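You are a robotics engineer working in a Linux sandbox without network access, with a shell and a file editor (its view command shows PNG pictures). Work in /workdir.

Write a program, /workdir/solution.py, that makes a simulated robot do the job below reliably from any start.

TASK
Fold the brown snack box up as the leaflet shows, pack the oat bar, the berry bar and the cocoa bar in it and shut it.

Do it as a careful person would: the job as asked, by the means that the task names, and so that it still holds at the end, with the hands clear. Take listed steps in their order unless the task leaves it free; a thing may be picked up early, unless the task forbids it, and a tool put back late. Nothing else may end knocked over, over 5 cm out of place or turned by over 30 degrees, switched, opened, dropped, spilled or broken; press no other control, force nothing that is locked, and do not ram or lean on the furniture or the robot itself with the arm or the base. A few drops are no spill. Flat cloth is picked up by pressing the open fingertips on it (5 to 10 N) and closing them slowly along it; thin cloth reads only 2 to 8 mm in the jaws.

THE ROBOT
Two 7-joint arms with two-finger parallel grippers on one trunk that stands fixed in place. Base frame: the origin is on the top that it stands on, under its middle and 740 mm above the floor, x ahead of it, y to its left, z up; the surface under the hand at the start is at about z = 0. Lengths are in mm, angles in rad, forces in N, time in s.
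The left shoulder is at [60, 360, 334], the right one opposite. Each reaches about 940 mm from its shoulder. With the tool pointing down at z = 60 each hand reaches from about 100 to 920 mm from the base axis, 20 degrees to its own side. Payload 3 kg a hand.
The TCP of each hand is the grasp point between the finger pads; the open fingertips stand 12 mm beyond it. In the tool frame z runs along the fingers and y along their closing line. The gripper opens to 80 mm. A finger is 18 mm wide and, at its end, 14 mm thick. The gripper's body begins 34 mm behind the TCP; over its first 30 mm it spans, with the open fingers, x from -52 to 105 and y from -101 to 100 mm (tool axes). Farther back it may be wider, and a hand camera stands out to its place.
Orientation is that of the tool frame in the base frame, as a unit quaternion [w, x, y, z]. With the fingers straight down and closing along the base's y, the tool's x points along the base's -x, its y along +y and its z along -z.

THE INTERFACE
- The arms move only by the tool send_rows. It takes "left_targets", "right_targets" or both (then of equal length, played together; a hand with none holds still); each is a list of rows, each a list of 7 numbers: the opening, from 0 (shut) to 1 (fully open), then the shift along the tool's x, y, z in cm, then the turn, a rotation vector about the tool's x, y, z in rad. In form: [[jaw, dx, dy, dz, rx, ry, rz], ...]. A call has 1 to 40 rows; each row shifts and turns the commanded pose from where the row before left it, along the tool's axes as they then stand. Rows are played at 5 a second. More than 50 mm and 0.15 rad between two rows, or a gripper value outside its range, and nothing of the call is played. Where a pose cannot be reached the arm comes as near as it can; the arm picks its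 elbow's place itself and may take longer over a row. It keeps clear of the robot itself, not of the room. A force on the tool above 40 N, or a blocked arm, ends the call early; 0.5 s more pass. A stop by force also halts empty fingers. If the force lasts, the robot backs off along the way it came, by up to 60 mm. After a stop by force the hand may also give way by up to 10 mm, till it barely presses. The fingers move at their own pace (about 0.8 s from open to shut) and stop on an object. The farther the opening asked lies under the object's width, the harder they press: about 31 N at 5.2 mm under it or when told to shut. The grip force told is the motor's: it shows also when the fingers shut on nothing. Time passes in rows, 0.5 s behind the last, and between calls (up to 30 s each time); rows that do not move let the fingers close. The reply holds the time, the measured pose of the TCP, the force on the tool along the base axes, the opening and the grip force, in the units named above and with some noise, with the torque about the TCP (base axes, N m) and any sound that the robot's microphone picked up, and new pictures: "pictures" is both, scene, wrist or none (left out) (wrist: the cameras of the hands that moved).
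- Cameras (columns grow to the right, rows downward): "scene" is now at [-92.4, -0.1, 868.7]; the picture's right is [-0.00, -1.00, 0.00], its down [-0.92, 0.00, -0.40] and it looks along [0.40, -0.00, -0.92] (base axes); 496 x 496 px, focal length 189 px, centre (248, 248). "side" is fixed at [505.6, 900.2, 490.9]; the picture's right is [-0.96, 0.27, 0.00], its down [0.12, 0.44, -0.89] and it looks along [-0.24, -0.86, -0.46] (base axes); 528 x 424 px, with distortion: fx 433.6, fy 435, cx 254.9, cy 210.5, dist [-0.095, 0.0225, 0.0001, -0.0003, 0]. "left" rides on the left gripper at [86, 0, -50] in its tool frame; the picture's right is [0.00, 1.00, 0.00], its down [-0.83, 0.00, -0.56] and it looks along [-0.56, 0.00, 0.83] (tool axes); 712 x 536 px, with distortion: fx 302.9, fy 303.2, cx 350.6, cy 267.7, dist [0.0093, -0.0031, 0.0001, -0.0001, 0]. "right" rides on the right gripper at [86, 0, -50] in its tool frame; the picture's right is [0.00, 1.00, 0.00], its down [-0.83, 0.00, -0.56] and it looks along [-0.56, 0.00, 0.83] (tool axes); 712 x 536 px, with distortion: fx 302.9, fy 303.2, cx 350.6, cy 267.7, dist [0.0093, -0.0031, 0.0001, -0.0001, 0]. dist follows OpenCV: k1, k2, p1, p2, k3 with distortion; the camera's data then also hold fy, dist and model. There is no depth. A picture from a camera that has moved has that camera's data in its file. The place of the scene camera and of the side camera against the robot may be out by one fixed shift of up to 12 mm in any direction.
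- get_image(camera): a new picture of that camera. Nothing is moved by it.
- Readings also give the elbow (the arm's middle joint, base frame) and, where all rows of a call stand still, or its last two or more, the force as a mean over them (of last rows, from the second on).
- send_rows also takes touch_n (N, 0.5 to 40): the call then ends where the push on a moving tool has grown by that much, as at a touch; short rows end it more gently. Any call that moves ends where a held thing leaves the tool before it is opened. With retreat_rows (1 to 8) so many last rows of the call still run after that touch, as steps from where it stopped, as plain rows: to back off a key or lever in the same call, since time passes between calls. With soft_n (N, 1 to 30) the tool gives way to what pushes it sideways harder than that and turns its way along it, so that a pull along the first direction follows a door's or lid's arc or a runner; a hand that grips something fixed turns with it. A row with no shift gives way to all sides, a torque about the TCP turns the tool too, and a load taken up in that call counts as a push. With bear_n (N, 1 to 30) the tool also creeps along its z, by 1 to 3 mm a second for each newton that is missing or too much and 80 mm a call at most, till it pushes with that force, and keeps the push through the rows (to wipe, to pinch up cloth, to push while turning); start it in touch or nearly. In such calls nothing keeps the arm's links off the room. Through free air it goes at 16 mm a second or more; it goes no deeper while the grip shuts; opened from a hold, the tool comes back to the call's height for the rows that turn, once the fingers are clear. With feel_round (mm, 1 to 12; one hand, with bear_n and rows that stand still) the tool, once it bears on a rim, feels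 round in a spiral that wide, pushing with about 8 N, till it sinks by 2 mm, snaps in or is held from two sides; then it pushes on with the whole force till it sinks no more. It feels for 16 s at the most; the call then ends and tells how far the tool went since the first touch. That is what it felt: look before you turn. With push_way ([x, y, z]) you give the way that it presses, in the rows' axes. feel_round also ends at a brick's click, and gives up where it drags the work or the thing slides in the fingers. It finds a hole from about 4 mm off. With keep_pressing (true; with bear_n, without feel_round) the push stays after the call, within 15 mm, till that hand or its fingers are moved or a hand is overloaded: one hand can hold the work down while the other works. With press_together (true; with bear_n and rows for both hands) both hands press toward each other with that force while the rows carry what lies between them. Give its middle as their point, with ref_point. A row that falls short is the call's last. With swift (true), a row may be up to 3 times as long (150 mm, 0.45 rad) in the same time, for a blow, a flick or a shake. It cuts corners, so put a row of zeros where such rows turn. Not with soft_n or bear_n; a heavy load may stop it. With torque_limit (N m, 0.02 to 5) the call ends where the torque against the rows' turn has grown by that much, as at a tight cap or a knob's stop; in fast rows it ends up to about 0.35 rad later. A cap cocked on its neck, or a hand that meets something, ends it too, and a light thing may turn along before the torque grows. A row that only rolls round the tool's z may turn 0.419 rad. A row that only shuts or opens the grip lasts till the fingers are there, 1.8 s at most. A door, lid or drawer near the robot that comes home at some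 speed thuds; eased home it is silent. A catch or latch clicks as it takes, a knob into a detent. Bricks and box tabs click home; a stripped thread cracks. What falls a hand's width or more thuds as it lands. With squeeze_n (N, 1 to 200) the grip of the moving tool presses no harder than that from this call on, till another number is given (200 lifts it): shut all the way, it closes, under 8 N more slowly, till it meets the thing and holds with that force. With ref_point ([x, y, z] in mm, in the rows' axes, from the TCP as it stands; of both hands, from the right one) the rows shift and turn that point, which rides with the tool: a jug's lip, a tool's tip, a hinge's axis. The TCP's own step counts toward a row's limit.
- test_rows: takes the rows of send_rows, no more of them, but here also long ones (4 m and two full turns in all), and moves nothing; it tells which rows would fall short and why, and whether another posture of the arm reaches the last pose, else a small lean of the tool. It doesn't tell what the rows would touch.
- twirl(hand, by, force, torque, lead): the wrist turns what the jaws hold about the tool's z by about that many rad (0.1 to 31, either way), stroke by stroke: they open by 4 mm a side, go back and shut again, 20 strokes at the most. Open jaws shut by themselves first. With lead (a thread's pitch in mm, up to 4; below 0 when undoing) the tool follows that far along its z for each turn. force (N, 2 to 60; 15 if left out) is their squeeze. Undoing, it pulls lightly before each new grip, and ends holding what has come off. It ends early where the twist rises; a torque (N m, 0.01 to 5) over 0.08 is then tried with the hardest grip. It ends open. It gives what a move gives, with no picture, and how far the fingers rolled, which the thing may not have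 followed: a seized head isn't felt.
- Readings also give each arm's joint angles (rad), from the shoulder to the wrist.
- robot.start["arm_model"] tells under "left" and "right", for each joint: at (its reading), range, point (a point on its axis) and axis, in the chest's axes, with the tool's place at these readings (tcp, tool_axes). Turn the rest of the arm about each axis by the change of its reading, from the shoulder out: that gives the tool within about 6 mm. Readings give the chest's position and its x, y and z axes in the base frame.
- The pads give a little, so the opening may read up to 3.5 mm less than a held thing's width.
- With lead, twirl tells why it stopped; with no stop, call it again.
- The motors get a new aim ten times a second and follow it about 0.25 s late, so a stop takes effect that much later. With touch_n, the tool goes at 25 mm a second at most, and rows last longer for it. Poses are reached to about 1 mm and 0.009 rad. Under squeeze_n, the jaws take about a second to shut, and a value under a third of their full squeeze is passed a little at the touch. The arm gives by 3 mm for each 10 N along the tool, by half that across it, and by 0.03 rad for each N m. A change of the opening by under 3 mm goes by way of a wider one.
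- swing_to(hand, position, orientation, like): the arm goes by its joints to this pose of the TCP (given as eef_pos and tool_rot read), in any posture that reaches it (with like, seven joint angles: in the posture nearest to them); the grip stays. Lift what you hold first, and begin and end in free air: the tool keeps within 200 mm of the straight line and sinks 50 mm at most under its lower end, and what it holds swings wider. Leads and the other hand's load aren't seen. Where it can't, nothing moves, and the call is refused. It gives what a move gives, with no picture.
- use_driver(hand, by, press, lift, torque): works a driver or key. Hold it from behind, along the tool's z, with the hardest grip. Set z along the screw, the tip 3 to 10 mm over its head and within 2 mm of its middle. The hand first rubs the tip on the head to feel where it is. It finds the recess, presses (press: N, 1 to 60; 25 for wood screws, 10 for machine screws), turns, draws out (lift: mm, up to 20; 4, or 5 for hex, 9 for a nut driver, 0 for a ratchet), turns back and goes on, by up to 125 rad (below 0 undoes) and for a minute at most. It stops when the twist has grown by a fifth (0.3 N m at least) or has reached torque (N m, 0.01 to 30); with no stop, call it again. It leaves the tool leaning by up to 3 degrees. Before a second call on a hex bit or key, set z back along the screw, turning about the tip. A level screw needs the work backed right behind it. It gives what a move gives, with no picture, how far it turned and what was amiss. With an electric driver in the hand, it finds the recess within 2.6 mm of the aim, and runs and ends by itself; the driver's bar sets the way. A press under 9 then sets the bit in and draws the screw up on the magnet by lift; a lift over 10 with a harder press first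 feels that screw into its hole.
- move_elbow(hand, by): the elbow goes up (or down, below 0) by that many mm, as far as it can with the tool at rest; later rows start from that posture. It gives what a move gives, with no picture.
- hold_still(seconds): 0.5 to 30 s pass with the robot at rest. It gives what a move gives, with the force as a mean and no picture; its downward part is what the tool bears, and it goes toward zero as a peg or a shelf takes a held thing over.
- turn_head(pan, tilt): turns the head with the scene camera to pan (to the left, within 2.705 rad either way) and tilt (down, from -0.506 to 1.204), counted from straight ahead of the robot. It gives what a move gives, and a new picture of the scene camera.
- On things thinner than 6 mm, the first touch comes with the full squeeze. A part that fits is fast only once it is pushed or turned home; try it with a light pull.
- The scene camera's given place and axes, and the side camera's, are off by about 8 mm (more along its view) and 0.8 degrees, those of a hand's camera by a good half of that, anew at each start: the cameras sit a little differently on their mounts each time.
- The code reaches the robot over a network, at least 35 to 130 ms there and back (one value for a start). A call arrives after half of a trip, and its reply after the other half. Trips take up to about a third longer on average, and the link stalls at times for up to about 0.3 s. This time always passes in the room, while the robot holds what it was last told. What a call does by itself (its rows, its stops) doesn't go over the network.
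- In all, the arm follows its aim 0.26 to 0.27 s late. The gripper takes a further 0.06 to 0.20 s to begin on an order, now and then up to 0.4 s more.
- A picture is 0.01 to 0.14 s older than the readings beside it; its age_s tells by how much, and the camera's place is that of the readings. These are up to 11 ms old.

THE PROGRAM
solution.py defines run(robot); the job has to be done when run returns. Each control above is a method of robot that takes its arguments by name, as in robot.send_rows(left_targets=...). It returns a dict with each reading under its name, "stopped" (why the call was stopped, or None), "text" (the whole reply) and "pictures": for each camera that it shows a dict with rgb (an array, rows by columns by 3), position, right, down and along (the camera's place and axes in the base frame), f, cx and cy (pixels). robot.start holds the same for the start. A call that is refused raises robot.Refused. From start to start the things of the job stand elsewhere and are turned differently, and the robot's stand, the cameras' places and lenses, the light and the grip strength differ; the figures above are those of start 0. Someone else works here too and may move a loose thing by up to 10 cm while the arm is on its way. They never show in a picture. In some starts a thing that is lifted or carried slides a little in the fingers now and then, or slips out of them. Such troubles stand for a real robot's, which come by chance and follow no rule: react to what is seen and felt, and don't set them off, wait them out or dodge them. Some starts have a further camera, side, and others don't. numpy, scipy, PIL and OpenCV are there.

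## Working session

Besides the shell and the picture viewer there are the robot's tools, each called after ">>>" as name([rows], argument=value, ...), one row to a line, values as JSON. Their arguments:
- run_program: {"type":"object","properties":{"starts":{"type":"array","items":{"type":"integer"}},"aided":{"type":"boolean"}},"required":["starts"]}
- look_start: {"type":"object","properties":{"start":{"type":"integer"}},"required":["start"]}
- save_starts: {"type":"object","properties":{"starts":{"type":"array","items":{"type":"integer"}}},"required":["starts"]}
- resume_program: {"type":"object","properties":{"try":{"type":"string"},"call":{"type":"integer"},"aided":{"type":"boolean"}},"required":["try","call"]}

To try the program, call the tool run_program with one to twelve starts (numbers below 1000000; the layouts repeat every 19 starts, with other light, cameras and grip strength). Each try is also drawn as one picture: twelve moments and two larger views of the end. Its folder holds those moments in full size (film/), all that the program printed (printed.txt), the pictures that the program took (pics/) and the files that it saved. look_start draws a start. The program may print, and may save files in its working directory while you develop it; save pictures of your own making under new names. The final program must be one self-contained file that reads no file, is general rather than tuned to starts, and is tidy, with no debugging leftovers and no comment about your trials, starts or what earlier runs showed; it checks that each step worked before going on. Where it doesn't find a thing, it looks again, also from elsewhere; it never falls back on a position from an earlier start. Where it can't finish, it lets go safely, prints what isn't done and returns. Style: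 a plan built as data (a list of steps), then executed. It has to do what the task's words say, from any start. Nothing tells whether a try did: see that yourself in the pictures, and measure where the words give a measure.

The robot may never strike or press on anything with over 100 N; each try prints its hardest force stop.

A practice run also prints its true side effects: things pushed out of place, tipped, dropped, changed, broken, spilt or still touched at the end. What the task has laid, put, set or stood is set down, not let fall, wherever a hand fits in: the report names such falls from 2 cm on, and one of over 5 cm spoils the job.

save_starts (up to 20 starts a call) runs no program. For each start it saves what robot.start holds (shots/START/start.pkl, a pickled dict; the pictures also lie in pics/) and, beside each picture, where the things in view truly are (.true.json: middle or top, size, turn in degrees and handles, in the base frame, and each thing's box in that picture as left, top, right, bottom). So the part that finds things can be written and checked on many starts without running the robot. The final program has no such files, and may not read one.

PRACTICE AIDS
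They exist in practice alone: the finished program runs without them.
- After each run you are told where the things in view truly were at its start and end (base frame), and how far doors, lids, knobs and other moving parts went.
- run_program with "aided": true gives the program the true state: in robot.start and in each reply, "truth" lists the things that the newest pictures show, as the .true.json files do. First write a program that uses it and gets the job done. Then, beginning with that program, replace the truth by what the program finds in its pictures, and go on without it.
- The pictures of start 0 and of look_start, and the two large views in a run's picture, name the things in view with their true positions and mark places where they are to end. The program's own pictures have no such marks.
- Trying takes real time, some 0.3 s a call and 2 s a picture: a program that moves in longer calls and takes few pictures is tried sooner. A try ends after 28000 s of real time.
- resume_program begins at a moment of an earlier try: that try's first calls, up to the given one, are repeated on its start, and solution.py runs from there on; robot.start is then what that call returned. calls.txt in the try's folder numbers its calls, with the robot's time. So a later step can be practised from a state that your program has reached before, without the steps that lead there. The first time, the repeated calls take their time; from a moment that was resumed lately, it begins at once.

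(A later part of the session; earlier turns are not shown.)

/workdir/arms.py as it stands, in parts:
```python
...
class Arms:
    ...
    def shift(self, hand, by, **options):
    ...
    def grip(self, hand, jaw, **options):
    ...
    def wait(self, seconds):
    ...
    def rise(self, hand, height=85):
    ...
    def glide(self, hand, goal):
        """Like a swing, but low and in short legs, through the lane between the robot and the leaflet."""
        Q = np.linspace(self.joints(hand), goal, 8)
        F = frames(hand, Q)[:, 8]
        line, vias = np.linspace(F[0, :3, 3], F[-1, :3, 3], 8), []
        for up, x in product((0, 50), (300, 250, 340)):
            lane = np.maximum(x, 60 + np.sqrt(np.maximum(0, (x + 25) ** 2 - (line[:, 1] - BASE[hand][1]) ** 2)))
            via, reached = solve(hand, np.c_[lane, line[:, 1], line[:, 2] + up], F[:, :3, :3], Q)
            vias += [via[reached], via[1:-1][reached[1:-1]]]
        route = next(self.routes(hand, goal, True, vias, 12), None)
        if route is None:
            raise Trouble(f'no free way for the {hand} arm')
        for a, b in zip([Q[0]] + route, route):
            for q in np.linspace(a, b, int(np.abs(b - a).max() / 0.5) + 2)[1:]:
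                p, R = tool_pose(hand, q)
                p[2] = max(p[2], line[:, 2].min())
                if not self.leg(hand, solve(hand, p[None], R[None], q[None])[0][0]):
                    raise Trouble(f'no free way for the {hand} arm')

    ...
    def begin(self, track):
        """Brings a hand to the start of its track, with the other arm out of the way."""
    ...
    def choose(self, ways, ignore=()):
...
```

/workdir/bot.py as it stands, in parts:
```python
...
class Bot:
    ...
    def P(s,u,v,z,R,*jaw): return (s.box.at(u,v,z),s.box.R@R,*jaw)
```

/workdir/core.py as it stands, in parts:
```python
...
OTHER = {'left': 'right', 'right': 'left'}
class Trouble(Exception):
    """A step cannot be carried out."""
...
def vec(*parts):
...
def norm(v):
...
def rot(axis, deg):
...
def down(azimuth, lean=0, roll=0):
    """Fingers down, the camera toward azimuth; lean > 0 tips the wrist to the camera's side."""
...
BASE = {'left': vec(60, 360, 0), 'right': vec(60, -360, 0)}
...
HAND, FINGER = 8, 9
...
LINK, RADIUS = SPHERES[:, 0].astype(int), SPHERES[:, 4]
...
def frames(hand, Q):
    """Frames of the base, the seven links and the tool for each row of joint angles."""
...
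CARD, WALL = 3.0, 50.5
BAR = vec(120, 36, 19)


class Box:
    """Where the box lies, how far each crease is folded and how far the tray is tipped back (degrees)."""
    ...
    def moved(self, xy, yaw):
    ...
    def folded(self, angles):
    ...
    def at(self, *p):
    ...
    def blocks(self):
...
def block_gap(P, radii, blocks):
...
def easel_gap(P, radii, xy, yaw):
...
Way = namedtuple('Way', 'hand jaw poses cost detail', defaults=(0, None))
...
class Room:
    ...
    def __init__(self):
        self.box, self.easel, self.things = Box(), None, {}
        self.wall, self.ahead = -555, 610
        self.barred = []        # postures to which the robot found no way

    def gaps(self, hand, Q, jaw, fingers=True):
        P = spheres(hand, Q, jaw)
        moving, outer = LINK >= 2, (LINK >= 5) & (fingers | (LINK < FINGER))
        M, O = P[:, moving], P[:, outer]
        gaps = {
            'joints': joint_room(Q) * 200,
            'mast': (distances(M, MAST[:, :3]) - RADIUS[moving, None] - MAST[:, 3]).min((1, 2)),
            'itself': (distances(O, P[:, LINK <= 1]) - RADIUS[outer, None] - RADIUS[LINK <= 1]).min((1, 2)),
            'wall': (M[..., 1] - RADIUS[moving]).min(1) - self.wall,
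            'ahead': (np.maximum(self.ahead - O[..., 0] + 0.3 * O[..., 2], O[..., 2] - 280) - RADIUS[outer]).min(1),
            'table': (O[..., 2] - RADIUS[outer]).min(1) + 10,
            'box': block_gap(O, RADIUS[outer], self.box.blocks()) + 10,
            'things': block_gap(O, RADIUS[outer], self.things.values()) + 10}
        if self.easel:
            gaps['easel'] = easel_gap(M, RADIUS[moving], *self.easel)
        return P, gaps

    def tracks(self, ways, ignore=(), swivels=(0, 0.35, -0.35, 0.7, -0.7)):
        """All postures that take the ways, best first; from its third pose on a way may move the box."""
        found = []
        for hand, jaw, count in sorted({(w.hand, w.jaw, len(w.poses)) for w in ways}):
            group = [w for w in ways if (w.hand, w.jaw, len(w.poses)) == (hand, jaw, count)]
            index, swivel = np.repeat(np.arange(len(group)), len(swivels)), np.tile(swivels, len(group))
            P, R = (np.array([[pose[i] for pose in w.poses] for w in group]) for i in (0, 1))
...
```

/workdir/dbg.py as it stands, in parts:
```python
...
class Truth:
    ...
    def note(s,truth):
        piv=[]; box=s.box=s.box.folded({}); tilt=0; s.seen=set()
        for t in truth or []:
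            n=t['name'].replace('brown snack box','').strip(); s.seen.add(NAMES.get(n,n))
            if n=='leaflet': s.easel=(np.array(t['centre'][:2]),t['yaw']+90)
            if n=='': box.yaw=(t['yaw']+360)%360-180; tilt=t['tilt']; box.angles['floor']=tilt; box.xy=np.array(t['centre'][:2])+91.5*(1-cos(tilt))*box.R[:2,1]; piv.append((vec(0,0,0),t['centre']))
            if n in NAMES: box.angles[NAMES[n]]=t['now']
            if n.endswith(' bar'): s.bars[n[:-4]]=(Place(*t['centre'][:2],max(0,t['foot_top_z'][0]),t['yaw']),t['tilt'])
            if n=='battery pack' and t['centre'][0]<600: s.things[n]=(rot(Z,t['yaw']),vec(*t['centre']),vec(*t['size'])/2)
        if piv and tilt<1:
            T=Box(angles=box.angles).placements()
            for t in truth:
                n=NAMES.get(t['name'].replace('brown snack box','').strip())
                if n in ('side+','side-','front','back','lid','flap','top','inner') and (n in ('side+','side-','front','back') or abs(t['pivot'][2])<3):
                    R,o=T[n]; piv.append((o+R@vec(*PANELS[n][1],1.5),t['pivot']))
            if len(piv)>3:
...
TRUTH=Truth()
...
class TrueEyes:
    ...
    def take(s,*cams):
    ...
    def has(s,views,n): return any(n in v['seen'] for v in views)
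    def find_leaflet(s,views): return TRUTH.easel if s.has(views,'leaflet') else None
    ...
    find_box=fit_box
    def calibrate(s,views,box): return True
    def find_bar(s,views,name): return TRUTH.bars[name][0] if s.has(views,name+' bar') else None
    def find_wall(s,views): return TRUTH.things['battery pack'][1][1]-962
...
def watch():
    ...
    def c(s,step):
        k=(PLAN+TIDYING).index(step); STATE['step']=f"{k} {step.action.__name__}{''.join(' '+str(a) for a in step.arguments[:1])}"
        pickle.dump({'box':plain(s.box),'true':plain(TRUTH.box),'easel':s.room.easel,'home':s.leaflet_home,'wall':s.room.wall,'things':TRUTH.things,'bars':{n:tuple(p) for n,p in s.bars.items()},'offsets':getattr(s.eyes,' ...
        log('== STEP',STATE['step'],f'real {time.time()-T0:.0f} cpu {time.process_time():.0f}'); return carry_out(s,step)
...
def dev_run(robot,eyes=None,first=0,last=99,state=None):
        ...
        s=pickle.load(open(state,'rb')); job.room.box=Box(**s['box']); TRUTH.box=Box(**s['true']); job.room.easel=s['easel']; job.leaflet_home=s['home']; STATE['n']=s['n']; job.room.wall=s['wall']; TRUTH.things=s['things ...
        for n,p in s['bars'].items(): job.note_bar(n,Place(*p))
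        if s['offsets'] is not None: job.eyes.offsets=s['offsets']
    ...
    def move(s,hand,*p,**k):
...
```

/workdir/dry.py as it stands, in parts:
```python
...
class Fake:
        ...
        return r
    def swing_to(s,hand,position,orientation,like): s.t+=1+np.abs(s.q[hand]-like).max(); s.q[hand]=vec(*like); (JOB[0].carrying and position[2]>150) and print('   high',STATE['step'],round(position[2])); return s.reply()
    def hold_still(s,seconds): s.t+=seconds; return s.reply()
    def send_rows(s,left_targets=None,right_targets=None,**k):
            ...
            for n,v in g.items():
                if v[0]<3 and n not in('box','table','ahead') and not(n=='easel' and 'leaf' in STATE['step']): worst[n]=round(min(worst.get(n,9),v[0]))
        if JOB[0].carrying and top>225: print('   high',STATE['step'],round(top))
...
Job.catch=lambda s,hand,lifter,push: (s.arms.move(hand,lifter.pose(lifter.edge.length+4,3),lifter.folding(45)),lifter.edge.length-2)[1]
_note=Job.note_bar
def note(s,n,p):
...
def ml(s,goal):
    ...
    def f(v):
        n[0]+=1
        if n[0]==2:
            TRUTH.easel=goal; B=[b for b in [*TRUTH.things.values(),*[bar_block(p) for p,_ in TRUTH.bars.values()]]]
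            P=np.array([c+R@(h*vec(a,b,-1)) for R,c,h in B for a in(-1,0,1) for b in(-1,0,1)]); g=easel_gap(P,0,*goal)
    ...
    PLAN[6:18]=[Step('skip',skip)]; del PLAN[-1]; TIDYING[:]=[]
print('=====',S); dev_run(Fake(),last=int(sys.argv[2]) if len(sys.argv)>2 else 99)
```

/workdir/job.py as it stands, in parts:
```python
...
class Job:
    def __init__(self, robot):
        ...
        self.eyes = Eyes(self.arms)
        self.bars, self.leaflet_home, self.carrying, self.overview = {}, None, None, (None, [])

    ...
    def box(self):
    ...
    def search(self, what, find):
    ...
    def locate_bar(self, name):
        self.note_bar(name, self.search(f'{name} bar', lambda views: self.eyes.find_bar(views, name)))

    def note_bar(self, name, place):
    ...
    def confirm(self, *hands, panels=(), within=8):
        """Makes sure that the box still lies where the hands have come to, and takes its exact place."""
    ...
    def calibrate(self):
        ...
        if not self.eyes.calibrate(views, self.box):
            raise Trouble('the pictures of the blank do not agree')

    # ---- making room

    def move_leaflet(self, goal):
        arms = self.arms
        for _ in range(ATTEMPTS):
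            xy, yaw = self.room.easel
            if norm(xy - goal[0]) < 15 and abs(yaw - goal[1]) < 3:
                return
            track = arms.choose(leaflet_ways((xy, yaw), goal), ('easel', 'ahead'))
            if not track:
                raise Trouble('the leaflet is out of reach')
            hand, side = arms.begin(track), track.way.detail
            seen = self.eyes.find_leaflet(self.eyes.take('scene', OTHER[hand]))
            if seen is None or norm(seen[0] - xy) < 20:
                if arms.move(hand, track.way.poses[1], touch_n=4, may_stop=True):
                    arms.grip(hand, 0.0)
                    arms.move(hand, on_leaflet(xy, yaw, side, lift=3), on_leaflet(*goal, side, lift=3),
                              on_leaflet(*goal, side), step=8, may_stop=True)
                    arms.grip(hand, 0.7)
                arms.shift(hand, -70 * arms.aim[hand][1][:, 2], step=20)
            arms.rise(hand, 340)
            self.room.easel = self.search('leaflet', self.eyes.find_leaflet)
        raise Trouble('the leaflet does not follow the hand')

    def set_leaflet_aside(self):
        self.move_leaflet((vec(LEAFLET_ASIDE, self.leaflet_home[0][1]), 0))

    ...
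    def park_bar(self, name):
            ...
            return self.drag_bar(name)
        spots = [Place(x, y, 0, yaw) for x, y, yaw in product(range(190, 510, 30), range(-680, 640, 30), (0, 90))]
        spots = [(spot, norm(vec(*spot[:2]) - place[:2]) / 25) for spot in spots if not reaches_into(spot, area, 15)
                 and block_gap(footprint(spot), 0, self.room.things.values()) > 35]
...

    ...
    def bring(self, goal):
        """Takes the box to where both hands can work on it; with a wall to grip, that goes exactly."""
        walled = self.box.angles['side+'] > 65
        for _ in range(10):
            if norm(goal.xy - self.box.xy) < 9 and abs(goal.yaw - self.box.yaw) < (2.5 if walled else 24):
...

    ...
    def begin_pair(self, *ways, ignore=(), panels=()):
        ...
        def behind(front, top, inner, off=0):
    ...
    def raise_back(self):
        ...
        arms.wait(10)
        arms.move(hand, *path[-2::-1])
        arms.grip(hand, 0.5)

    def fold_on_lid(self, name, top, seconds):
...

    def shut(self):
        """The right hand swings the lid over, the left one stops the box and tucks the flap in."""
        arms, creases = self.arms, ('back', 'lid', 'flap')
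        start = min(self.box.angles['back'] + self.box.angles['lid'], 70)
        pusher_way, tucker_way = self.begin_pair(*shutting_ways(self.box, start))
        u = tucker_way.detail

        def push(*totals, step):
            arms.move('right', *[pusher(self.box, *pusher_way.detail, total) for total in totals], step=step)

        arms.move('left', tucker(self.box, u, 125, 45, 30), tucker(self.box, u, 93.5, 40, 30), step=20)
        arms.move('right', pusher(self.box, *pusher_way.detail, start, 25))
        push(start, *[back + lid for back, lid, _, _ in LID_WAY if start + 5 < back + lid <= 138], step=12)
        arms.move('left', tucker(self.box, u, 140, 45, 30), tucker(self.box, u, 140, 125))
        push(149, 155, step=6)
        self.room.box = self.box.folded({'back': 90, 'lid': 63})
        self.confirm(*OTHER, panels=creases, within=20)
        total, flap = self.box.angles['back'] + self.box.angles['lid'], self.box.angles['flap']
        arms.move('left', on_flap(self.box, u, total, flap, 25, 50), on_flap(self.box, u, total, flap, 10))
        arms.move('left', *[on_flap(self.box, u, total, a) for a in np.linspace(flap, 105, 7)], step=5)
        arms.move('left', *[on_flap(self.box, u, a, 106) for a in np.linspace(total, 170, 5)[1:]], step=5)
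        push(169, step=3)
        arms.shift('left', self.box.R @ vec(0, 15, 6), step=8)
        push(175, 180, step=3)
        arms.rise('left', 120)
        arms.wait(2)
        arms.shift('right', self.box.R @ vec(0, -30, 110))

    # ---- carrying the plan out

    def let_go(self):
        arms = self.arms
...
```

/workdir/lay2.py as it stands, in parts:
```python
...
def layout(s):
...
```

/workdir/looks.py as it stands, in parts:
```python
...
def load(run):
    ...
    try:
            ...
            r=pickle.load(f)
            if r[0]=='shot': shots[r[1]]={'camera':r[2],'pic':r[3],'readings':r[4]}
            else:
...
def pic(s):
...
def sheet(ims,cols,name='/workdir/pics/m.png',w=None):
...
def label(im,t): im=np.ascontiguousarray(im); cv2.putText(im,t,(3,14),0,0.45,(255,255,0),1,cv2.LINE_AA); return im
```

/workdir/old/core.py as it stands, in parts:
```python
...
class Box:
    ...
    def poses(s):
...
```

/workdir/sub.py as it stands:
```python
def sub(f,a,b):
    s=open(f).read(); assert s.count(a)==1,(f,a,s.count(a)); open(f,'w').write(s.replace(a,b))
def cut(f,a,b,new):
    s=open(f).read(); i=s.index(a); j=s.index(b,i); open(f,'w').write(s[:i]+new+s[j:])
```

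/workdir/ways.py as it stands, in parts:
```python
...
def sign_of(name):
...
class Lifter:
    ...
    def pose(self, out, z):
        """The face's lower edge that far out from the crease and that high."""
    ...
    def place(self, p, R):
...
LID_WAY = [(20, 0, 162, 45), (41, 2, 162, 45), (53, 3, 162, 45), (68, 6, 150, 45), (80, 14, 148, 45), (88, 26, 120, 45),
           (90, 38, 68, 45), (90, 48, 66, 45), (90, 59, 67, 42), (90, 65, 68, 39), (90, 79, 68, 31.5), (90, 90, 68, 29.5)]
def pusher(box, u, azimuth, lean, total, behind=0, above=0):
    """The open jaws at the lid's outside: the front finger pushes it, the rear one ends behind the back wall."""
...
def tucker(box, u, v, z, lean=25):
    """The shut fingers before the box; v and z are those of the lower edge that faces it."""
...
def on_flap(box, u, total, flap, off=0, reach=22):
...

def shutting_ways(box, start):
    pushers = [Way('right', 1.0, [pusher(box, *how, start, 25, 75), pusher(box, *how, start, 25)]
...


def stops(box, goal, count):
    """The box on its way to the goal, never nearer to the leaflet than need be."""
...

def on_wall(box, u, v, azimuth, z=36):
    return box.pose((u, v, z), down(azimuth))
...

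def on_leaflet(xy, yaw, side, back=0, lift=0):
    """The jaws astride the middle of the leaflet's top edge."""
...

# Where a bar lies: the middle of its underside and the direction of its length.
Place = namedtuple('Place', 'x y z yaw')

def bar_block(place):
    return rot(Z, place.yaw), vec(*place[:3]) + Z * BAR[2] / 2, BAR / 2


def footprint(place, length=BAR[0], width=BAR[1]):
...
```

```bash
cd /workdir && python3 - <<'E'
from sub import *
# load and battery in the room
sub('core.py',"""        self.box, self.easel, self.things = Box(), None, {}
""","""        self.box, self.easel, self.things, self.carrier = Box(), None, {}, None
""")
sub('core.py',"""        if self.easel:
            gaps['easel'] = easel_gap(M, RADIUS[moving], *self.easel)
        return P, gaps
""","""        if self.easel:
            gaps['easel'] = easel_gap(M, RADIUS[moving], *self.easel)
        if 'battery' in self.things:
            gaps['battery'] = block_gap(P[:, LINK == FINGER], RADIUS[LINK == FINGER], [self.things['battery']]) + 4
        if hand == self.carrier:
            tool = frames(hand, Q)[:, None, 8, :3]
            bar = tool[..., 3] - 10 * Z + vec(-44, 0, 44)[:, None] * np.cross(tool[..., 1], Z)
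            gaps['bar to easel'], gaps['bar to box'] = easel_gap(bar, 28, *self.easel), block_gap(bar, 22, self.box.blocks())
        return P, gaps
""")
s=open('job.py').read()
s=s.replace("self.bars, self.leaflet_home, self.carrying, self.overview = {}, None, None, (None, [])","self.bars, self.leaflet_home, self.overview = {}, None, (None, [])")
s=s.replace("self.carrying","self.room.carrier")
open('job.py','w').write(s)
s=open('dry.py').read().replace("JOB[0].carrying","JOB[0].room.carrier"); open('dry.py','w').write(s)
# carry heights
cut('ways.py',"def on_wall(","def on_leaflet(",'''def on_wall(box, u, v, azimuth, z):
    return box.pose((u, v, z), down(azimuth))


def carrying_ways(box, goal):
    walls, way = [sign_of(name) for name in ('side+', 'side-') if box.angles[name] > 65], stops(box, goal, 4)
    return [Way(hand, 0.5, [on_wall(stop, s * 89, v, az, z) for stop, z in ((box, 85), *product(way, [low]), (goal, 85))],
                abs(v) / 20 + (low - 36) / 4 + max(0, *(-np.sign(BASE[hand][1]) * stop.at(s * 89, v, 0)[1] - 100 for stop in way)) / 4,
                (s * 89, v, az, low))
            for s, v, az, low, hand in product(walls, (-50, 0, 50), (90, -90), (36, 45), OTHER)]


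''')
# leaflet approach
cut('ways.py',"def on_leaflet(","# Where a bar lies",'''def on_leaflet(xy, yaw, side, back=0, before=0, lift=0):
    """The jaws astride the middle of the leaflet's top edge, or that far back from it and before the sheet."""
    up = vec(0.477, 0, 0.879) / math.hypot(0.477, 0.879)
    R = rot(Z, yaw) @ np.c_[side * Y, np.cross(-up, side * Y), -up]
    return np.r_[xy, lift] + rot(Z, yaw) @ (vec(49, 0, 264) + up * (back - 18) + np.cross(up, Y) * before), R


def leaflet_ways(place, goal):
    return [Way(hand, 0.8, [on_leaflet(*at, side, back, 12) for at, back in ((place, 70), (place, 0), (goal, 0), (goal, 70))],
                4 * (side * BASE[hand][1] < 0), side) for side, hand in product((1, -1), OTHER)]


''')
cut('job.py',"    def move_leaflet(","    def set_leaflet_aside",'''    def move_leaflet(self, goal):
        arms = self.arms
        for attempt in range(3):
            self.room.easel = xy, yaw = self.search('leaflet', self.eyes.find_leaflet)
            if norm(xy - goal[0]) < 12 + 6 * attempt and abs(yaw - goal[1]) < 3 + attempt:
                return
            track = arms.choose(leaflet_ways((xy, yaw), goal), ('easel', 'ahead'))
            if not track or attempt == 2:
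                raise Trouble('the leaflet does not get to its place')
            hand, side = arms.begin(track), track.way.detail
            seen = self.eyes.find_leaflet(self.eyes.take('scene', OTHER[hand]))
            if seen is None or norm(seen[0] - xy) < 20:
                if arms.move(hand, track.way.poses[1], touch_n=4, may_stop=True):
                    arms.move(hand, (*on_leaflet(xy, yaw, side), 0.3), step=6)
                    arms.grip(hand, 0.0)
                    arms.move(hand, on_leaflet(xy, yaw, side, lift=3), on_leaflet(*goal, side, lift=3),
                              on_leaflet(*goal, side), step=8, may_stop=True)
                    arms.grip(hand, 0.8)
                    arms.shift(hand, on_leaflet(*goal, side, before=12)[0] - on_leaflet(*goal, side)[0])
                arms.shift(hand, -70 * arms.aim[hand][1][:, 2], step=20)
            arms.rise(hand, 340)

''')
sub('job.py',"""        arms.move(hand, *path[-2::-1])
        arms.grip(hand, 0.5)
""","""        arms.move(hand, *path[-2:0:-1])
        arms.move(hand, path[0], touch_n=6, may_stop=True)
        arms.grip(hand, 0.5)
""")
# shut
cut('ways.py',"def shutting_ways(","def stops(",'''def lid_path(box):
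    """Total angles and offsets for the pusher; a lid that stands up by itself is met from behind."""
    start = box.angles['back'] + box.angles['lid']
    if start > 70:
        return [(138, 190, 75), (138, 190), (138, 90), (138,)]
    return [(start, 25, 75), (start, 25), (start,)] + [(b + a,) for b, a, _, _ in LID_WAY if start + 5 < b + a <= 138]


def shutting_ways(box):
    pushers = [Way('right', 1.0, [pusher(box, *how, *at) for at in lid_path(box) + [(180,)]], abs(how[0]) / 4 + how[2] / 2, how)
               for how in product((-20, 0, 20), (0, 180), (0, 10, 20))]
    tuckers = [Way('left', 0.0, [tucker(box, u, v, z, 30) for v, z in ((140, 125), (125, 45), (93.5, 40))]
                   + [tucker(box, u, 78, 55)], abs(u) / 10, u) for u in (-20, 0, 20)]
    return pushers, tuckers


''')
cut('job.py',"    def shut(self):","    # ---- carrying the plan out",'''    def shut(self):
        """The right hand swings the lid over, the left one stops the box and tucks the flap in."""
        arms, path = self.arms, lid_path(self.box)
        pusher_way, tucker_way = self.begin_pair(*shutting_ways(self.box))
        u = tucker_way.detail

        def push(*path, step):
            arms.move('right', *[pusher(self.box, *pusher_way.detail, *at) for at in path], step=step)

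        arms.move('left', tucker(self.box, u, 125, 45, 30), tucker(self.box, u, 93.5, 40, 30), step=20)
        push(path[1], step=40)
        push(*path[2:], step=12)
        arms.move('left', tucker(self.box, u, 140, 45, 30), tucker(self.box, u, 140, 125))
        push([149], [155], step=6)
        self.room.box = self.box.folded({'back': 90, 'lid': 62})
        self.confirm(*OTHER, panels=('lid', 'flap'), within=20)
        flap = self.box.angles['flap']
        push([156], step=3)
        arms.move('left', on_flap(self.box, u, 156, flap, 25, 50), on_flap(self.box, u, 156, flap, 10))
        arms.move('left', *[on_flap(self.box, u, 156, a) for a in np.linspace(flap, 104, 7)], step=5)
        for total in (159, 162, 165, 168):
            push([total], step=3)
            arms.move('left', on_flap(self.box, u, total, 105), step=5)
        push([171], step=3)
        arms.shift('left', self.box.R @ vec(0, 15, 6), step=8)
        push([175], [180], step=3)
        arms.rise('left', 120)
        arms.wait(2)
        arms.shift('right', self.box.R @ vec(0, -30, 110))

''')
sub('job.py',"""        walled = self.box.angles['side+'] > 65
""","""        walled, battery = self.box.angles['side+'] > 65, self.places.get('battery')
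        while battery and block_gap(footprint(battery, *BATTERY[:2]) + CARD * Z, 0, goal.blocks()) < 10:
            goal = goal.moved(goal.xy - (5, 0), goal.yaw)
""")
s=open('job.py').read().replace("self.bars","self.places"); open('job.py','w').write(s)
sub('job.py',"""        self.places[name], self.room.things[name] = place, bar_block(place)
""","""        self.places[name], self.room.things[name] = place, block(place, SIZES[name])
""")
sub('job.py',"""        self.note_bar(name, self.search(f'{name} bar', lambda views: self.eyes.find_bar(views, name)))""","""        self.note(name, self.search(f'{name} bar', lambda views: self.eyes.find_bar(views, name)))""")
s=open('job.py').read().replace("note_bar","note"); open('job.py','w').write(s)
sub('job.py',"""            raise Trouble('the pictures of the blank do not agree')
""","""            raise Trouble('the pictures of the blank do not agree')
        battery = self.eyes.find_bar(views, 'battery')
        if battery:
            self.note('battery', battery)
""")
sub('ways.py',"""def bar_block(place):
    return rot(Z, place.yaw), vec(*place[:3]) + Z * BAR[2] / 2, BAR / 2
""","""def block(place, size):
    return rot(Z, place.yaw), vec(*place[:3]) + Z * size[2] / 2, size / 2
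""")
sub('core.py',"BAR = vec(120, 36, 19)\n","BAR, BATTERY = vec(120, 36, 19), vec(140, 68, 26)\nSIZES = {'oat': BAR, 'berry': BAR, 'cocoa': BAR, 'battery': BATTERY}\n")
s=open('dbg.py').read().replace("s.bars.items()},'offsets'","s.places.items()},'offsets'").replace("job.note_bar","job.note")
s=s.replace("    def find_bar(s,views,name): return TRUTH.bars[name][0] if s.has(views,name+' bar') else None","    def find_bar(s,views,name): return TRUTH.bars[name][0] if s.has(views,name+' bar') or name=='battery' else None")
s=s.replace("vec(*t['size'])/2)\n","vec(*t['size'])/2); s.bars['battery']=(Place(*t['centre'][:2],0,t['yaw']+90),0)\n")
open('dbg.py','w').write(s)
s=open('dry.py').read().replace("Job.note_bar","Job.note").replace("bar_block(p) for p,_ in TRUTH.bars.values()","block(p,SIZES[n]) for n,(p,_) in TRUTH.bars.items()").replace("if n[0]==2:","if n[0]==3:"); open('dry.py','w').write(s)
E
python3 -c "
from lay2 import layout
print(layout(6)['battery pack'])"; cat dryall.sh; time sh dryall.sh 6 13 0 5
```

```text
{'name': 'battery pack', 'centre': [450.0, 120.0, 13.0], 'size': [68.0, 140.0, 26.0], 'yaw': -168.0, 'tilt': 0, 'foot_top_z': [0.0, 26.0], 'box': [411, -10, 594, 41]}
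export OMP_NUM_THREADS=1 OPENBLAS_NUM_THREADS=1; echo "$@" | tr ' ' '\n' | xargs -P2 -I{} sh -c 'python3 dry.py {} 99 skip > /tmp/dry_{}.txt 2>&1'; for i in "$@"; do cut -c1-110 /tmp/dry_$i.txt | grep -v "^end\|find_things right {'wall"; grep "^end" /tmp/dry_$i.txt | cut -c1-40; done
===== 6
   park oat [157. 238.   0. -24.] [460 340   0 270]
   park berry [320. 275.   0.  -8.] [ 490 -560    0  270]
   tight 7 pack oat left {'bar to box': -14}
   high 8 pack berry 232
   high 8 pack berry 244
   high 8 pack berry 229
   high 8 pack berry 197
   tight 8 pack berry right {'bar to box': -14}
   high 9 pack cocoa 228
   high 9 pack cocoa 245
   high 9 pack cocoa 239
   high 9 pack cocoa 197
   tight 9 pack cocoa right {'bar to box': -14}
end 110 161 s; real 19 cpu 19 (316.0,33.
===== 13
   park berry [344. 257.   0. 106.] [490 400   0  90]
   park oat [361. 394.   0. 178.] [370 430   0 180]
   ! 48 7 pack oat: the oat bar is hard to reach
   tight 7 pack oat left {'bar to box': -14}
   tight 8 pack berry left {'bar to box': -14}
   high 9 pack cocoa 217
   high 9 pack cocoa 234
   high 9 pack cocoa 245
   high 9 pack cocoa 243
   high 9 pack cocoa 227
   high 9 pack cocoa 197
   tight 9 pack cocoa right {'bar to box': -14}
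end 108 151 s; real 22 cpu 23 (316.0,33.
===== 0
   park oat [277. 389.   0. 148.] [340 520   0 180]
   tight 7 pack oat left {'bar to box': -14}
   tight 8 pack berry left {'bar to box': -14}
   high 9 pack cocoa 213
   high 9 pack cocoa 230
   high 9 pack cocoa 246
   high 9 pack cocoa 233
   high 9 pack cocoa 197
   tight 9 pack cocoa right {'bar to box': -14}
end 91 128 s; real 10 cpu 11 (316.0,33.0
===== 5
   park oat [ 311. -134.    0. -123.] [460 340   0  90]
   high 4 clear_bar berry 189
   high 4 clear_bar berry 324
   high 4 clear_bar berry 331
   high 4 clear_bar berry 331
   high 4 clear_bar berry 324
   high 4 clear_bar berry 181
   park berry [ 266.  200.    0. -150.] [ 430 -530    0  180]
   tight 7 pack oat left {'bar to box': -14}
   high 8 pack berry 225
   high 8 pack berry 245
   high 8 pack berry 233
   high 8 pack berry 197
   tight 8 pack berry right {'bar to box': -14}
   high 9 pack cocoa 231
   high 9 pack cocoa 244
   high 9 pack cocoa 239
   high 9 pack cocoa 222
   high 9 pack cocoa 197
   tight 9 pack cocoa right {'bar to box': -14}
end 113 160 s; real 40 cpu 41 (316.0,33.
real	1m4.372s
user	1m31.545s
sys	0m1.990s
```

```bash
cd /workdir && python3 - <<'E'
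from sub import *
sub('job.py',"""product(range(190, 510, 30), range(-680, 640, 30), (0, 90))]
""","""product(range(190, 570, 30), range(-680, 640, 30), (0, 90))
                 if x < 500 or abs(y - self.room.easel[0][1]) > 420]
""")
sub('dry.py',"n not in('box','table','ahead')","n not in('box','table','ahead','bar to box')")
sub('dry.py',"position[2]>150","position[2]>(250 if 'pack' in STATE['step'] else 150)")
E
time sh dryall.sh 1 2 3 4 5 6 7 8 9 10 11 12 13 14 15 16 17 18; python3 dry.py 6 | grep -v high
```

```text
===== 1
   park cocoa [ 271. -205.    0.   15.] [ 460 -260    0   90]
   park oat [264. 520.   0. 140.] [280 610   0 270]
   ! 56 7 pack oat: the oat bar is hard to reach
end 114 164 s; real 23 cpu 24 (316.0,33.
===== 2
   park oat [339. 349.   0. -95.] [370 430   0 180]
   dragged cocoa
end 99 141 s; real 25 cpu 25 (316.0,33.0
===== 3
   park oat [401. 259.   0. -98.] [400 520   0 270]
   park berry [ 277.  475.    0. -148.] [340 520   0 180]
   ! 66 8 pack berry: the berry bar is hard to reach
end 106 155 s; real 25 cpu 25 (316.0,33.
===== 4
   park berry [ 327.  366.    0. -175.] [370 430   0 180]
end 91 127 s; real 13 cpu 14 (316.0,33.0
===== 5
   park oat [ 311. -134.    0. -123.] [460 340   0  90]
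   high 4 clear_bar berry 189
   high 4 clear_bar berry 324
   high 4 clear_bar berry 331
   high 4 clear_bar berry 331
   high 4 clear_bar berry 324
   high 4 clear_bar berry 181
   park berry [ 266.  200.    0. -150.] [ 430 -530    0  180]
end 113 160 s; real 45 cpu 45 (316.0,33.
===== 6
   park oat [157. 238.   0. -24.] [460 340   0 270]
   park berry [320. 275.   0.  -8.] [550 190   0 270]
end 104 150 s; real 20 cpu 20 (316.0,33.
===== 7
   park oat [234. 219.   0. -88.] [460 370   0 270]
   park berry [334. 353.   0. 170.] [550 340   0  90]
end 105 149 s; real 21 cpu 21 (316.0,33.
===== 8
   park berry [302. 453.   0. 119.] [370 460   0  90]
   ! 56 8 pack berry: the berry bar is hard to reach
end 97 138 s; real 15 cpu 16 (316.0,33.0
===== 9
   park berry [221. 282.   0.  43.] [550 340   0 270]
end 94 139 s; real 11 cpu 12 (316.0,33.0
===== 10
   park oat [255. 363.   0.  72.] [370 430   0 270]
   park cocoa [ 477. -320.    0.  -60.] [ 490 -320    0  270]
   park berry [217. 560.   0.  34.] [280 610   0 180]
   ! 80 8 pack berry: the berry bar is hard to reach
end 122 170 s; real 33 cpu 33 (316.0,33.
===== 11
   park berry [324. 508.   0. -12.] [340 520   0 180]
   ! 69 8 pack berry: the berry bar is hard to reach
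end 111 159 s; real 23 cpu 23 (316.0,33.
===== 12
   park oat [ 337.  218.    0. -174.] [370 430   0 270]
end 93 130 s; real 16 cpu 17 (316.0,33.0
===== 13
   park berry [344. 257.   0. 106.] [490 400   0  90]
   park oat [361. 394.   0. 178.] [370 430   0 180]
   ! 48 7 pack oat: the oat bar is hard to reach
end 108 151 s; real 25 cpu 25 (316.0,33.
===== 14
   park oat [236. 418.   0.  35.] [520 580   0  90]
   park cocoa [ 337. -258.    0. -166.] [ 460 -260    0  270]
end 107 152 s; real 15 cpu 15 (316.0,33.
===== 15
   park oat [273. 382.   0. 169.] [340 520   0 270]
   park cocoa [ 313. -249.    0.   32.] [ 460 -290    0   90]
end 111 157 s; real 20 cpu 20 (316.0,33.
===== 16
   park oat [280. 367.   0.  89.] [ 550 -410    0    0]
   park cocoa [ 455. -291.    0. -162.] [ 460 -290    0  270]
end 115 170 s; real 14 cpu 15 (316.0,33.
===== 17
   park oat [ 363.  330.    0. -176.] [400 400   0 180]
   park cocoa [ 325. -330.    3.  108.] [ 400 -530    0   90]
end 105 143 s; real 36 cpu 36 (316.0,33.
===== 18
   park oat [322. 287.   0. -15.] [400 400   0 180]
   park berry [ 162.  143.    0. -146.] [ 430 -590    0   90]
   dragged cocoa
   ! 87 9 pack cocoa: the cocoa bar is hard to reach
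end 107 157 s; real 28 cpu 29 (316.0,33.
===== 6
   tight 0 find_things right {'wall': -117}
   park oat [157. 238.   0. -24.] [460 340   0 270]
   park berry [320. 275.   0.  -8.] [550 190   0 270]
end 450 758 s; real 106 cpu 107 (155.5,33.0,0.0) side+=81 side-=81 fe+=86 fe-=86 be+=86 be-=86 front=88 top=85 inner=94 back=88 lid=92 flap=59 wing+=91 wing-=91
real	3m34.379s
user	6m46.751s
sys	0m11.439s
```

```bash
cd /workdir && sed "s/^print('=====',S)/_g=Arms.glide\ndef g(s,hand,goal):\n    if 'berry' in STATE['step']:\n        def routes(hand,goal,search,vias=(),margin=26):\n            st=s.joints(hand)\n            for via in [[]]+vias:\n                path=[st,*via,goal]; Q=np.vstack([np.linspace(a,b,8) for a,b in zip(path,path[1:])]); P,G=s.room.gaps(hand,Q,0); print(len(via),{k:(round(v.min()),np.round(tool_pose(hand,Q[v.argmin()])[0]).tolist()) for k,v in G.items() if v.min()<14})\n            sys.exit()\n        s.routes=routes\n    _g(s,hand,goal)\nArms.glide=g\nprint('=====',S)/" dry.py > /tmp/dry5.py; cp /tmp/dry5.py dry5.py; python3 dry5.py 5 5; rm dry5.py
```

```text
===== 5
   tight 0 find_things right {'wall': -48}
   park oat [ 311. -134.    0. -123.] [460 340   0  90]
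0 {'easel': (-74, [535.0, -225.0, 64.0]), 'bar to easel': (-91, [535.0, -225.0, 64.0])}
8 {'bar to easel': (-14, [385.0, -351.0, 64.0])}
6 {'bar to easel': (-14, [385.0, -351.0, 64.0])}
8 {'joints': (-9, [327.0, -426.0, 64.0])}
6 {'joints': (-9, [327.0, -426.0, 64.0])}
8 {'easel': (-3, [425.0, -351.0, 64.0]), 'bar to easel': (-47, [423.0, -321.0, 64.0])}
6 {'easel': (-3, [425.0, -351.0, 64.0]), 'bar to easel': (-47, [423.0, -321.0, 64.0])}
8 {'bar to easel': (10, [385.0, -351.0, 114.0])}
6 {'bar to easel': (10, [385.0, -351.0, 114.0])}
8 {'joints': (-15, [332.0, -321.0, 114.0])}
6 {'joints': (-15, [332.0, -321.0, 114.0])}
8 {'bar to easel': (-25, [425.0, -351.0, 114.0])}
6 {'bar to easel': (-25, [425.0, -351.0, 114.0])}
```

```bash
cd /workdir && python3 - <<'E'
from sub import *
sub('arms.py',"product((0, 50), (300, 250, 340))","product((0, 50, 100), (300, 275, 250, 340))")
from looks import *
shots,calls=load('100_start22')
for c in calls: print(c['step'][:14],c['fn'][:8],c['ids'],''.join(shots[i]['camera'][0] for i in c['ids']),c['args'][1] if 'box' in c['fn'] and len(c['args'])>1 else '',end=' | ')
s=shots[10]; print(); print({k:v for k,v in s['pic'].items() if k!='rgb'}); print(list(s['readings']))
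ids=[c['ids'] for c in calls if c['fn']=='calibrate'][0]
sheet([label(pic(shots[i])['rgb'],str(i)) for i in ids],4,w=400)
E
```

```text
0 find_things find_lea [1, 2, 3] slr  | 0 find_things find_lea [4, 5] ls  | 0 find_things find_lea [6, 7] rs  | 0 find_things find_box [8, 9, 10] slr  | 0 find_things find_wal [8, 9, 10] slr  | 1 set_leaflet_ find_lea [11, 12] sr  | 1 set_leaflet_ find_lea [13, 14, 15] slr  | 1 set_leaflet_ find_lea [16, 17] ls  | 1 set_leaflet_ find_lea [18, 19] rs  | 2 calibrate find_box [28, 29, 30] slr  | 2 calibrate calibrat [20, 21, 22, 23, 24, 25, 26, 27, 28, 29, 30] llllrrrrslr  | 3 clear_bar oa find_bar [28, 29, 30] slr  | 3 clear_bar oa find_bar [28, 29, 30] slr  | 3 clear_bar oa find_bar [28, 29, 30] slr  | 3 clear_bar oa find_bar [31] l  | 3 clear_bar oa find_bar [32, 33, 34] slr  | 4 clear_bar be find_bar [32, 33, 34] slr  | 4 clear_bar be find_bar [32, 33, 34] slr  | 4 clear_bar be find_bar [32, 33, 34] slr  | 5 clear_bar co find_bar [32, 33, 34] slr  | 5 clear_bar co find_bar [32, 33, 34] slr  | 5 clear_bar co find_bar [32, 33, 34] slr  | 6 fold_side si fit_box [35] r () | 6 fold_side si fit_box [36, 37] rs () | 6 fold_side si fit_box [38, 39] lr () | 6 fold_side si fit_box [40, 41] rs ('side+',) | 7 fold_side si fit_box [42] l () | 7 fold_side si fit_box [43] l () | 7 fold_side si fit_box [44, 45] lr () | 7 fold_side si fit_box [46, 47] ls ('side-',) | 8 fold_ear fro fit_box [48, 49] lr () | 8 fold_ear fro fit_box [50, 51] ls ('front ear-',) | 9 fold_ear fro fit_box [52, 53] lr () | 9 fold_ear fro fit_box [54, 55] rs ('front ear+',) | 10 fold_ear ba fit_box [56] l () | 10 fold_ear ba fit_box [57] l () | 10 fold_ear ba fit_box [58, 59] lr () | 10 fold_ear ba fit_box [60, 61] rs ('back ear+',) | 11 fold_ear ba fit_box [62, 63] lr () | 11 fold_ear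 ba fit_box [64, 65] rs ('back ear-',) | 12 raise_front fit_box [66] l () | 12 raise_front fit_box [67] l () | 12 raise_front fit_box [68, 69] lr () | 12 raise_front fit_box [70, 71] ls ('front', 'top', 'inner') | 12 raise_front fit_box [72, 73] lr () | 12 raise_front fit_box [74, 75] ls ('front', 'top', 'inner') | 13 roll_over fit_box [76, 77] lr ('front', 'top', 'inner') | 13 roll_over fit_box [88, 89] ls ('front', 'top', 'inner') | 14 raise_back fit_box [90] l () | 14 raise_back fit_box [91] l () | 14 raise_back fit_box [92] l () | 14 raise_back fit_box [93, 94] ls ('back',) | 15 fold_on_lid fit_box [95] r () | 15 fold_on_lid fit_box [96] r () | 15 fold_on_lid fit_box [97] l () | 15 fold_on_lid fit_box [98, 99] lr ('floor',) | 15 fold_on_lid fit_box [100, 101] ls ('flap',) | 16 fold_on_lid fit_box [102] l () | 16 fold_on_lid fit_box [103] l () | 16 fold_on_lid fit_box [104] l () | 16 fold_on_lid fit_box [105, 106] lr ('floor',) | 16 fold_on_lid fit_box [107, 108] ls ('wing+',) | 17 fold_on_lid fit_box [109] l () | 17 fold_on_lid fit_box [110] l () | 17 fold_on_lid fit_box [111] l () | 17 fold_on_lid fit_box [112, 113] lr ('floor',) | 17 fold_on_lid fit_box [114, 115] ls ('wing-',) | 18 pack oat fit_box [116] r () | 18 pack oat fit_box [117] r () | 18 pack oat find_bar [118, 119, 120] slr  | 18 pack oat find_bar [121] l  | 18 pack oat fit_box [122] l  | 18 pack oat find_bar [122] l  | 19 pack berry find_bar [123, 124, 125] slr  | 19 pack berry find_bar [126] l  | 19 pack berry fit_box [127, 128] rs () | 19 pack berry find_bar [129, 130, 131] slr  | 19 pack berry find_bar [132] l  | 19 pack berry fit_box [133] l  | 19 pack berry find_bar [133] l  | 20 pack cocoa find_bar [134, 135, 136] slr  | 20 pack cocoa find_bar [137] r  | 20 pack cocoa fit_box [138] r  | 20 pack cocoa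 find_bar [138] r  | 21 shut fit_box [139, 140] lr () | 21 shut fit_box [146, 147] lr ('back', 'lid', 'flap') | 21 shut fit_box [156, 157] rs ('back', 'lid') | 22 make_way_fo fit_box [158] l () | 22 make_way_fo fit_box [159, 160] ls () | 23 put_leaflet find_lea [161, 162] sr  | 23 put_leaflet find_lea [163, 164, 165] slr  | 
{'position': array([ 244.7, -378. ,  420.1]), 'right': array([ 1.6e-03,  1.0e+00, -5.0e-04]), 'down': array([ 0.8273, -0.001 ,  0.5619]), 'along': array([ 0.5619, -0.0013, -0.8273]), 'f': 302.9, 'cx': 350.6, 'cy': 267.7, 'fy': 303.2, 'dist': array([ 0.0093, -0.0031,  0.0001, -0.0001,  0.    ]), 'model': 'radial', 'age_s': 0.026}
['stopped', 'clock', 'left_eef_pos', 'left_tool_rot', 'left_contact_force', 'left_wrist_torque', 'left_width', 'left_finger_force', 'left_joint angles', 'left_elbow', 'right_eef_pos', 'right_tool_rot', 'right_contact_force', 'right_wrist_torque', 'right_width', 'right_finger_force', 'right_joint angles', 'right_elbow', 'chest position', 'chest axes', 'head pan, tilt', 'truth', 'taken']
```

View /workdir/pics/m.png

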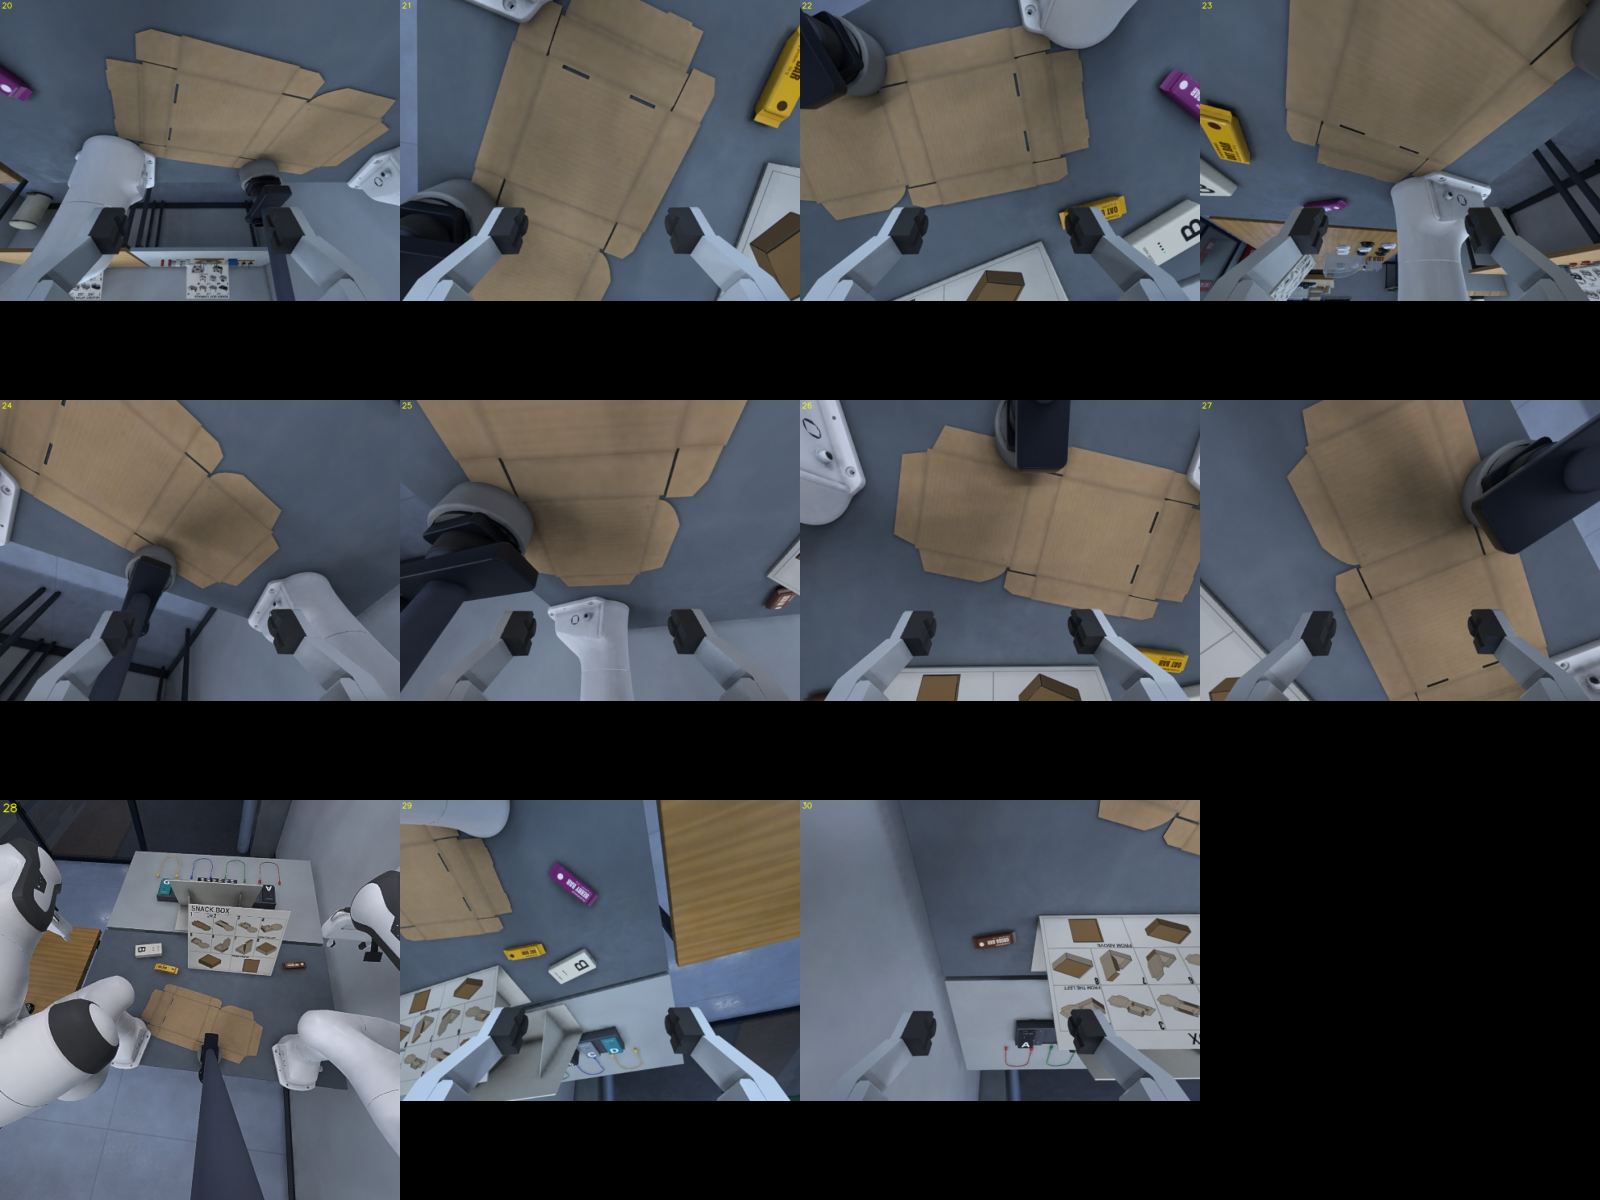

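```bash
cd /workdir && python3 - <<'E'
from looks import *
shots,calls=load('100_start22')
ids=[38,39,40,46,50,54,60,64,68,69,70,74,76,77,88,93]
sheet([label(pic(shots[i])['rgb'],str(i)) for i in ids],4,w=440)
ids=[95,98,99,100,105,106,107,112,113,114,122,133,138,146,147,156]
sheet([label(pic(shots[i])['rgb'],str(i)) for i in ids],4,w=440,name='pics/m2.png')
E
```

```text
(no output)
```

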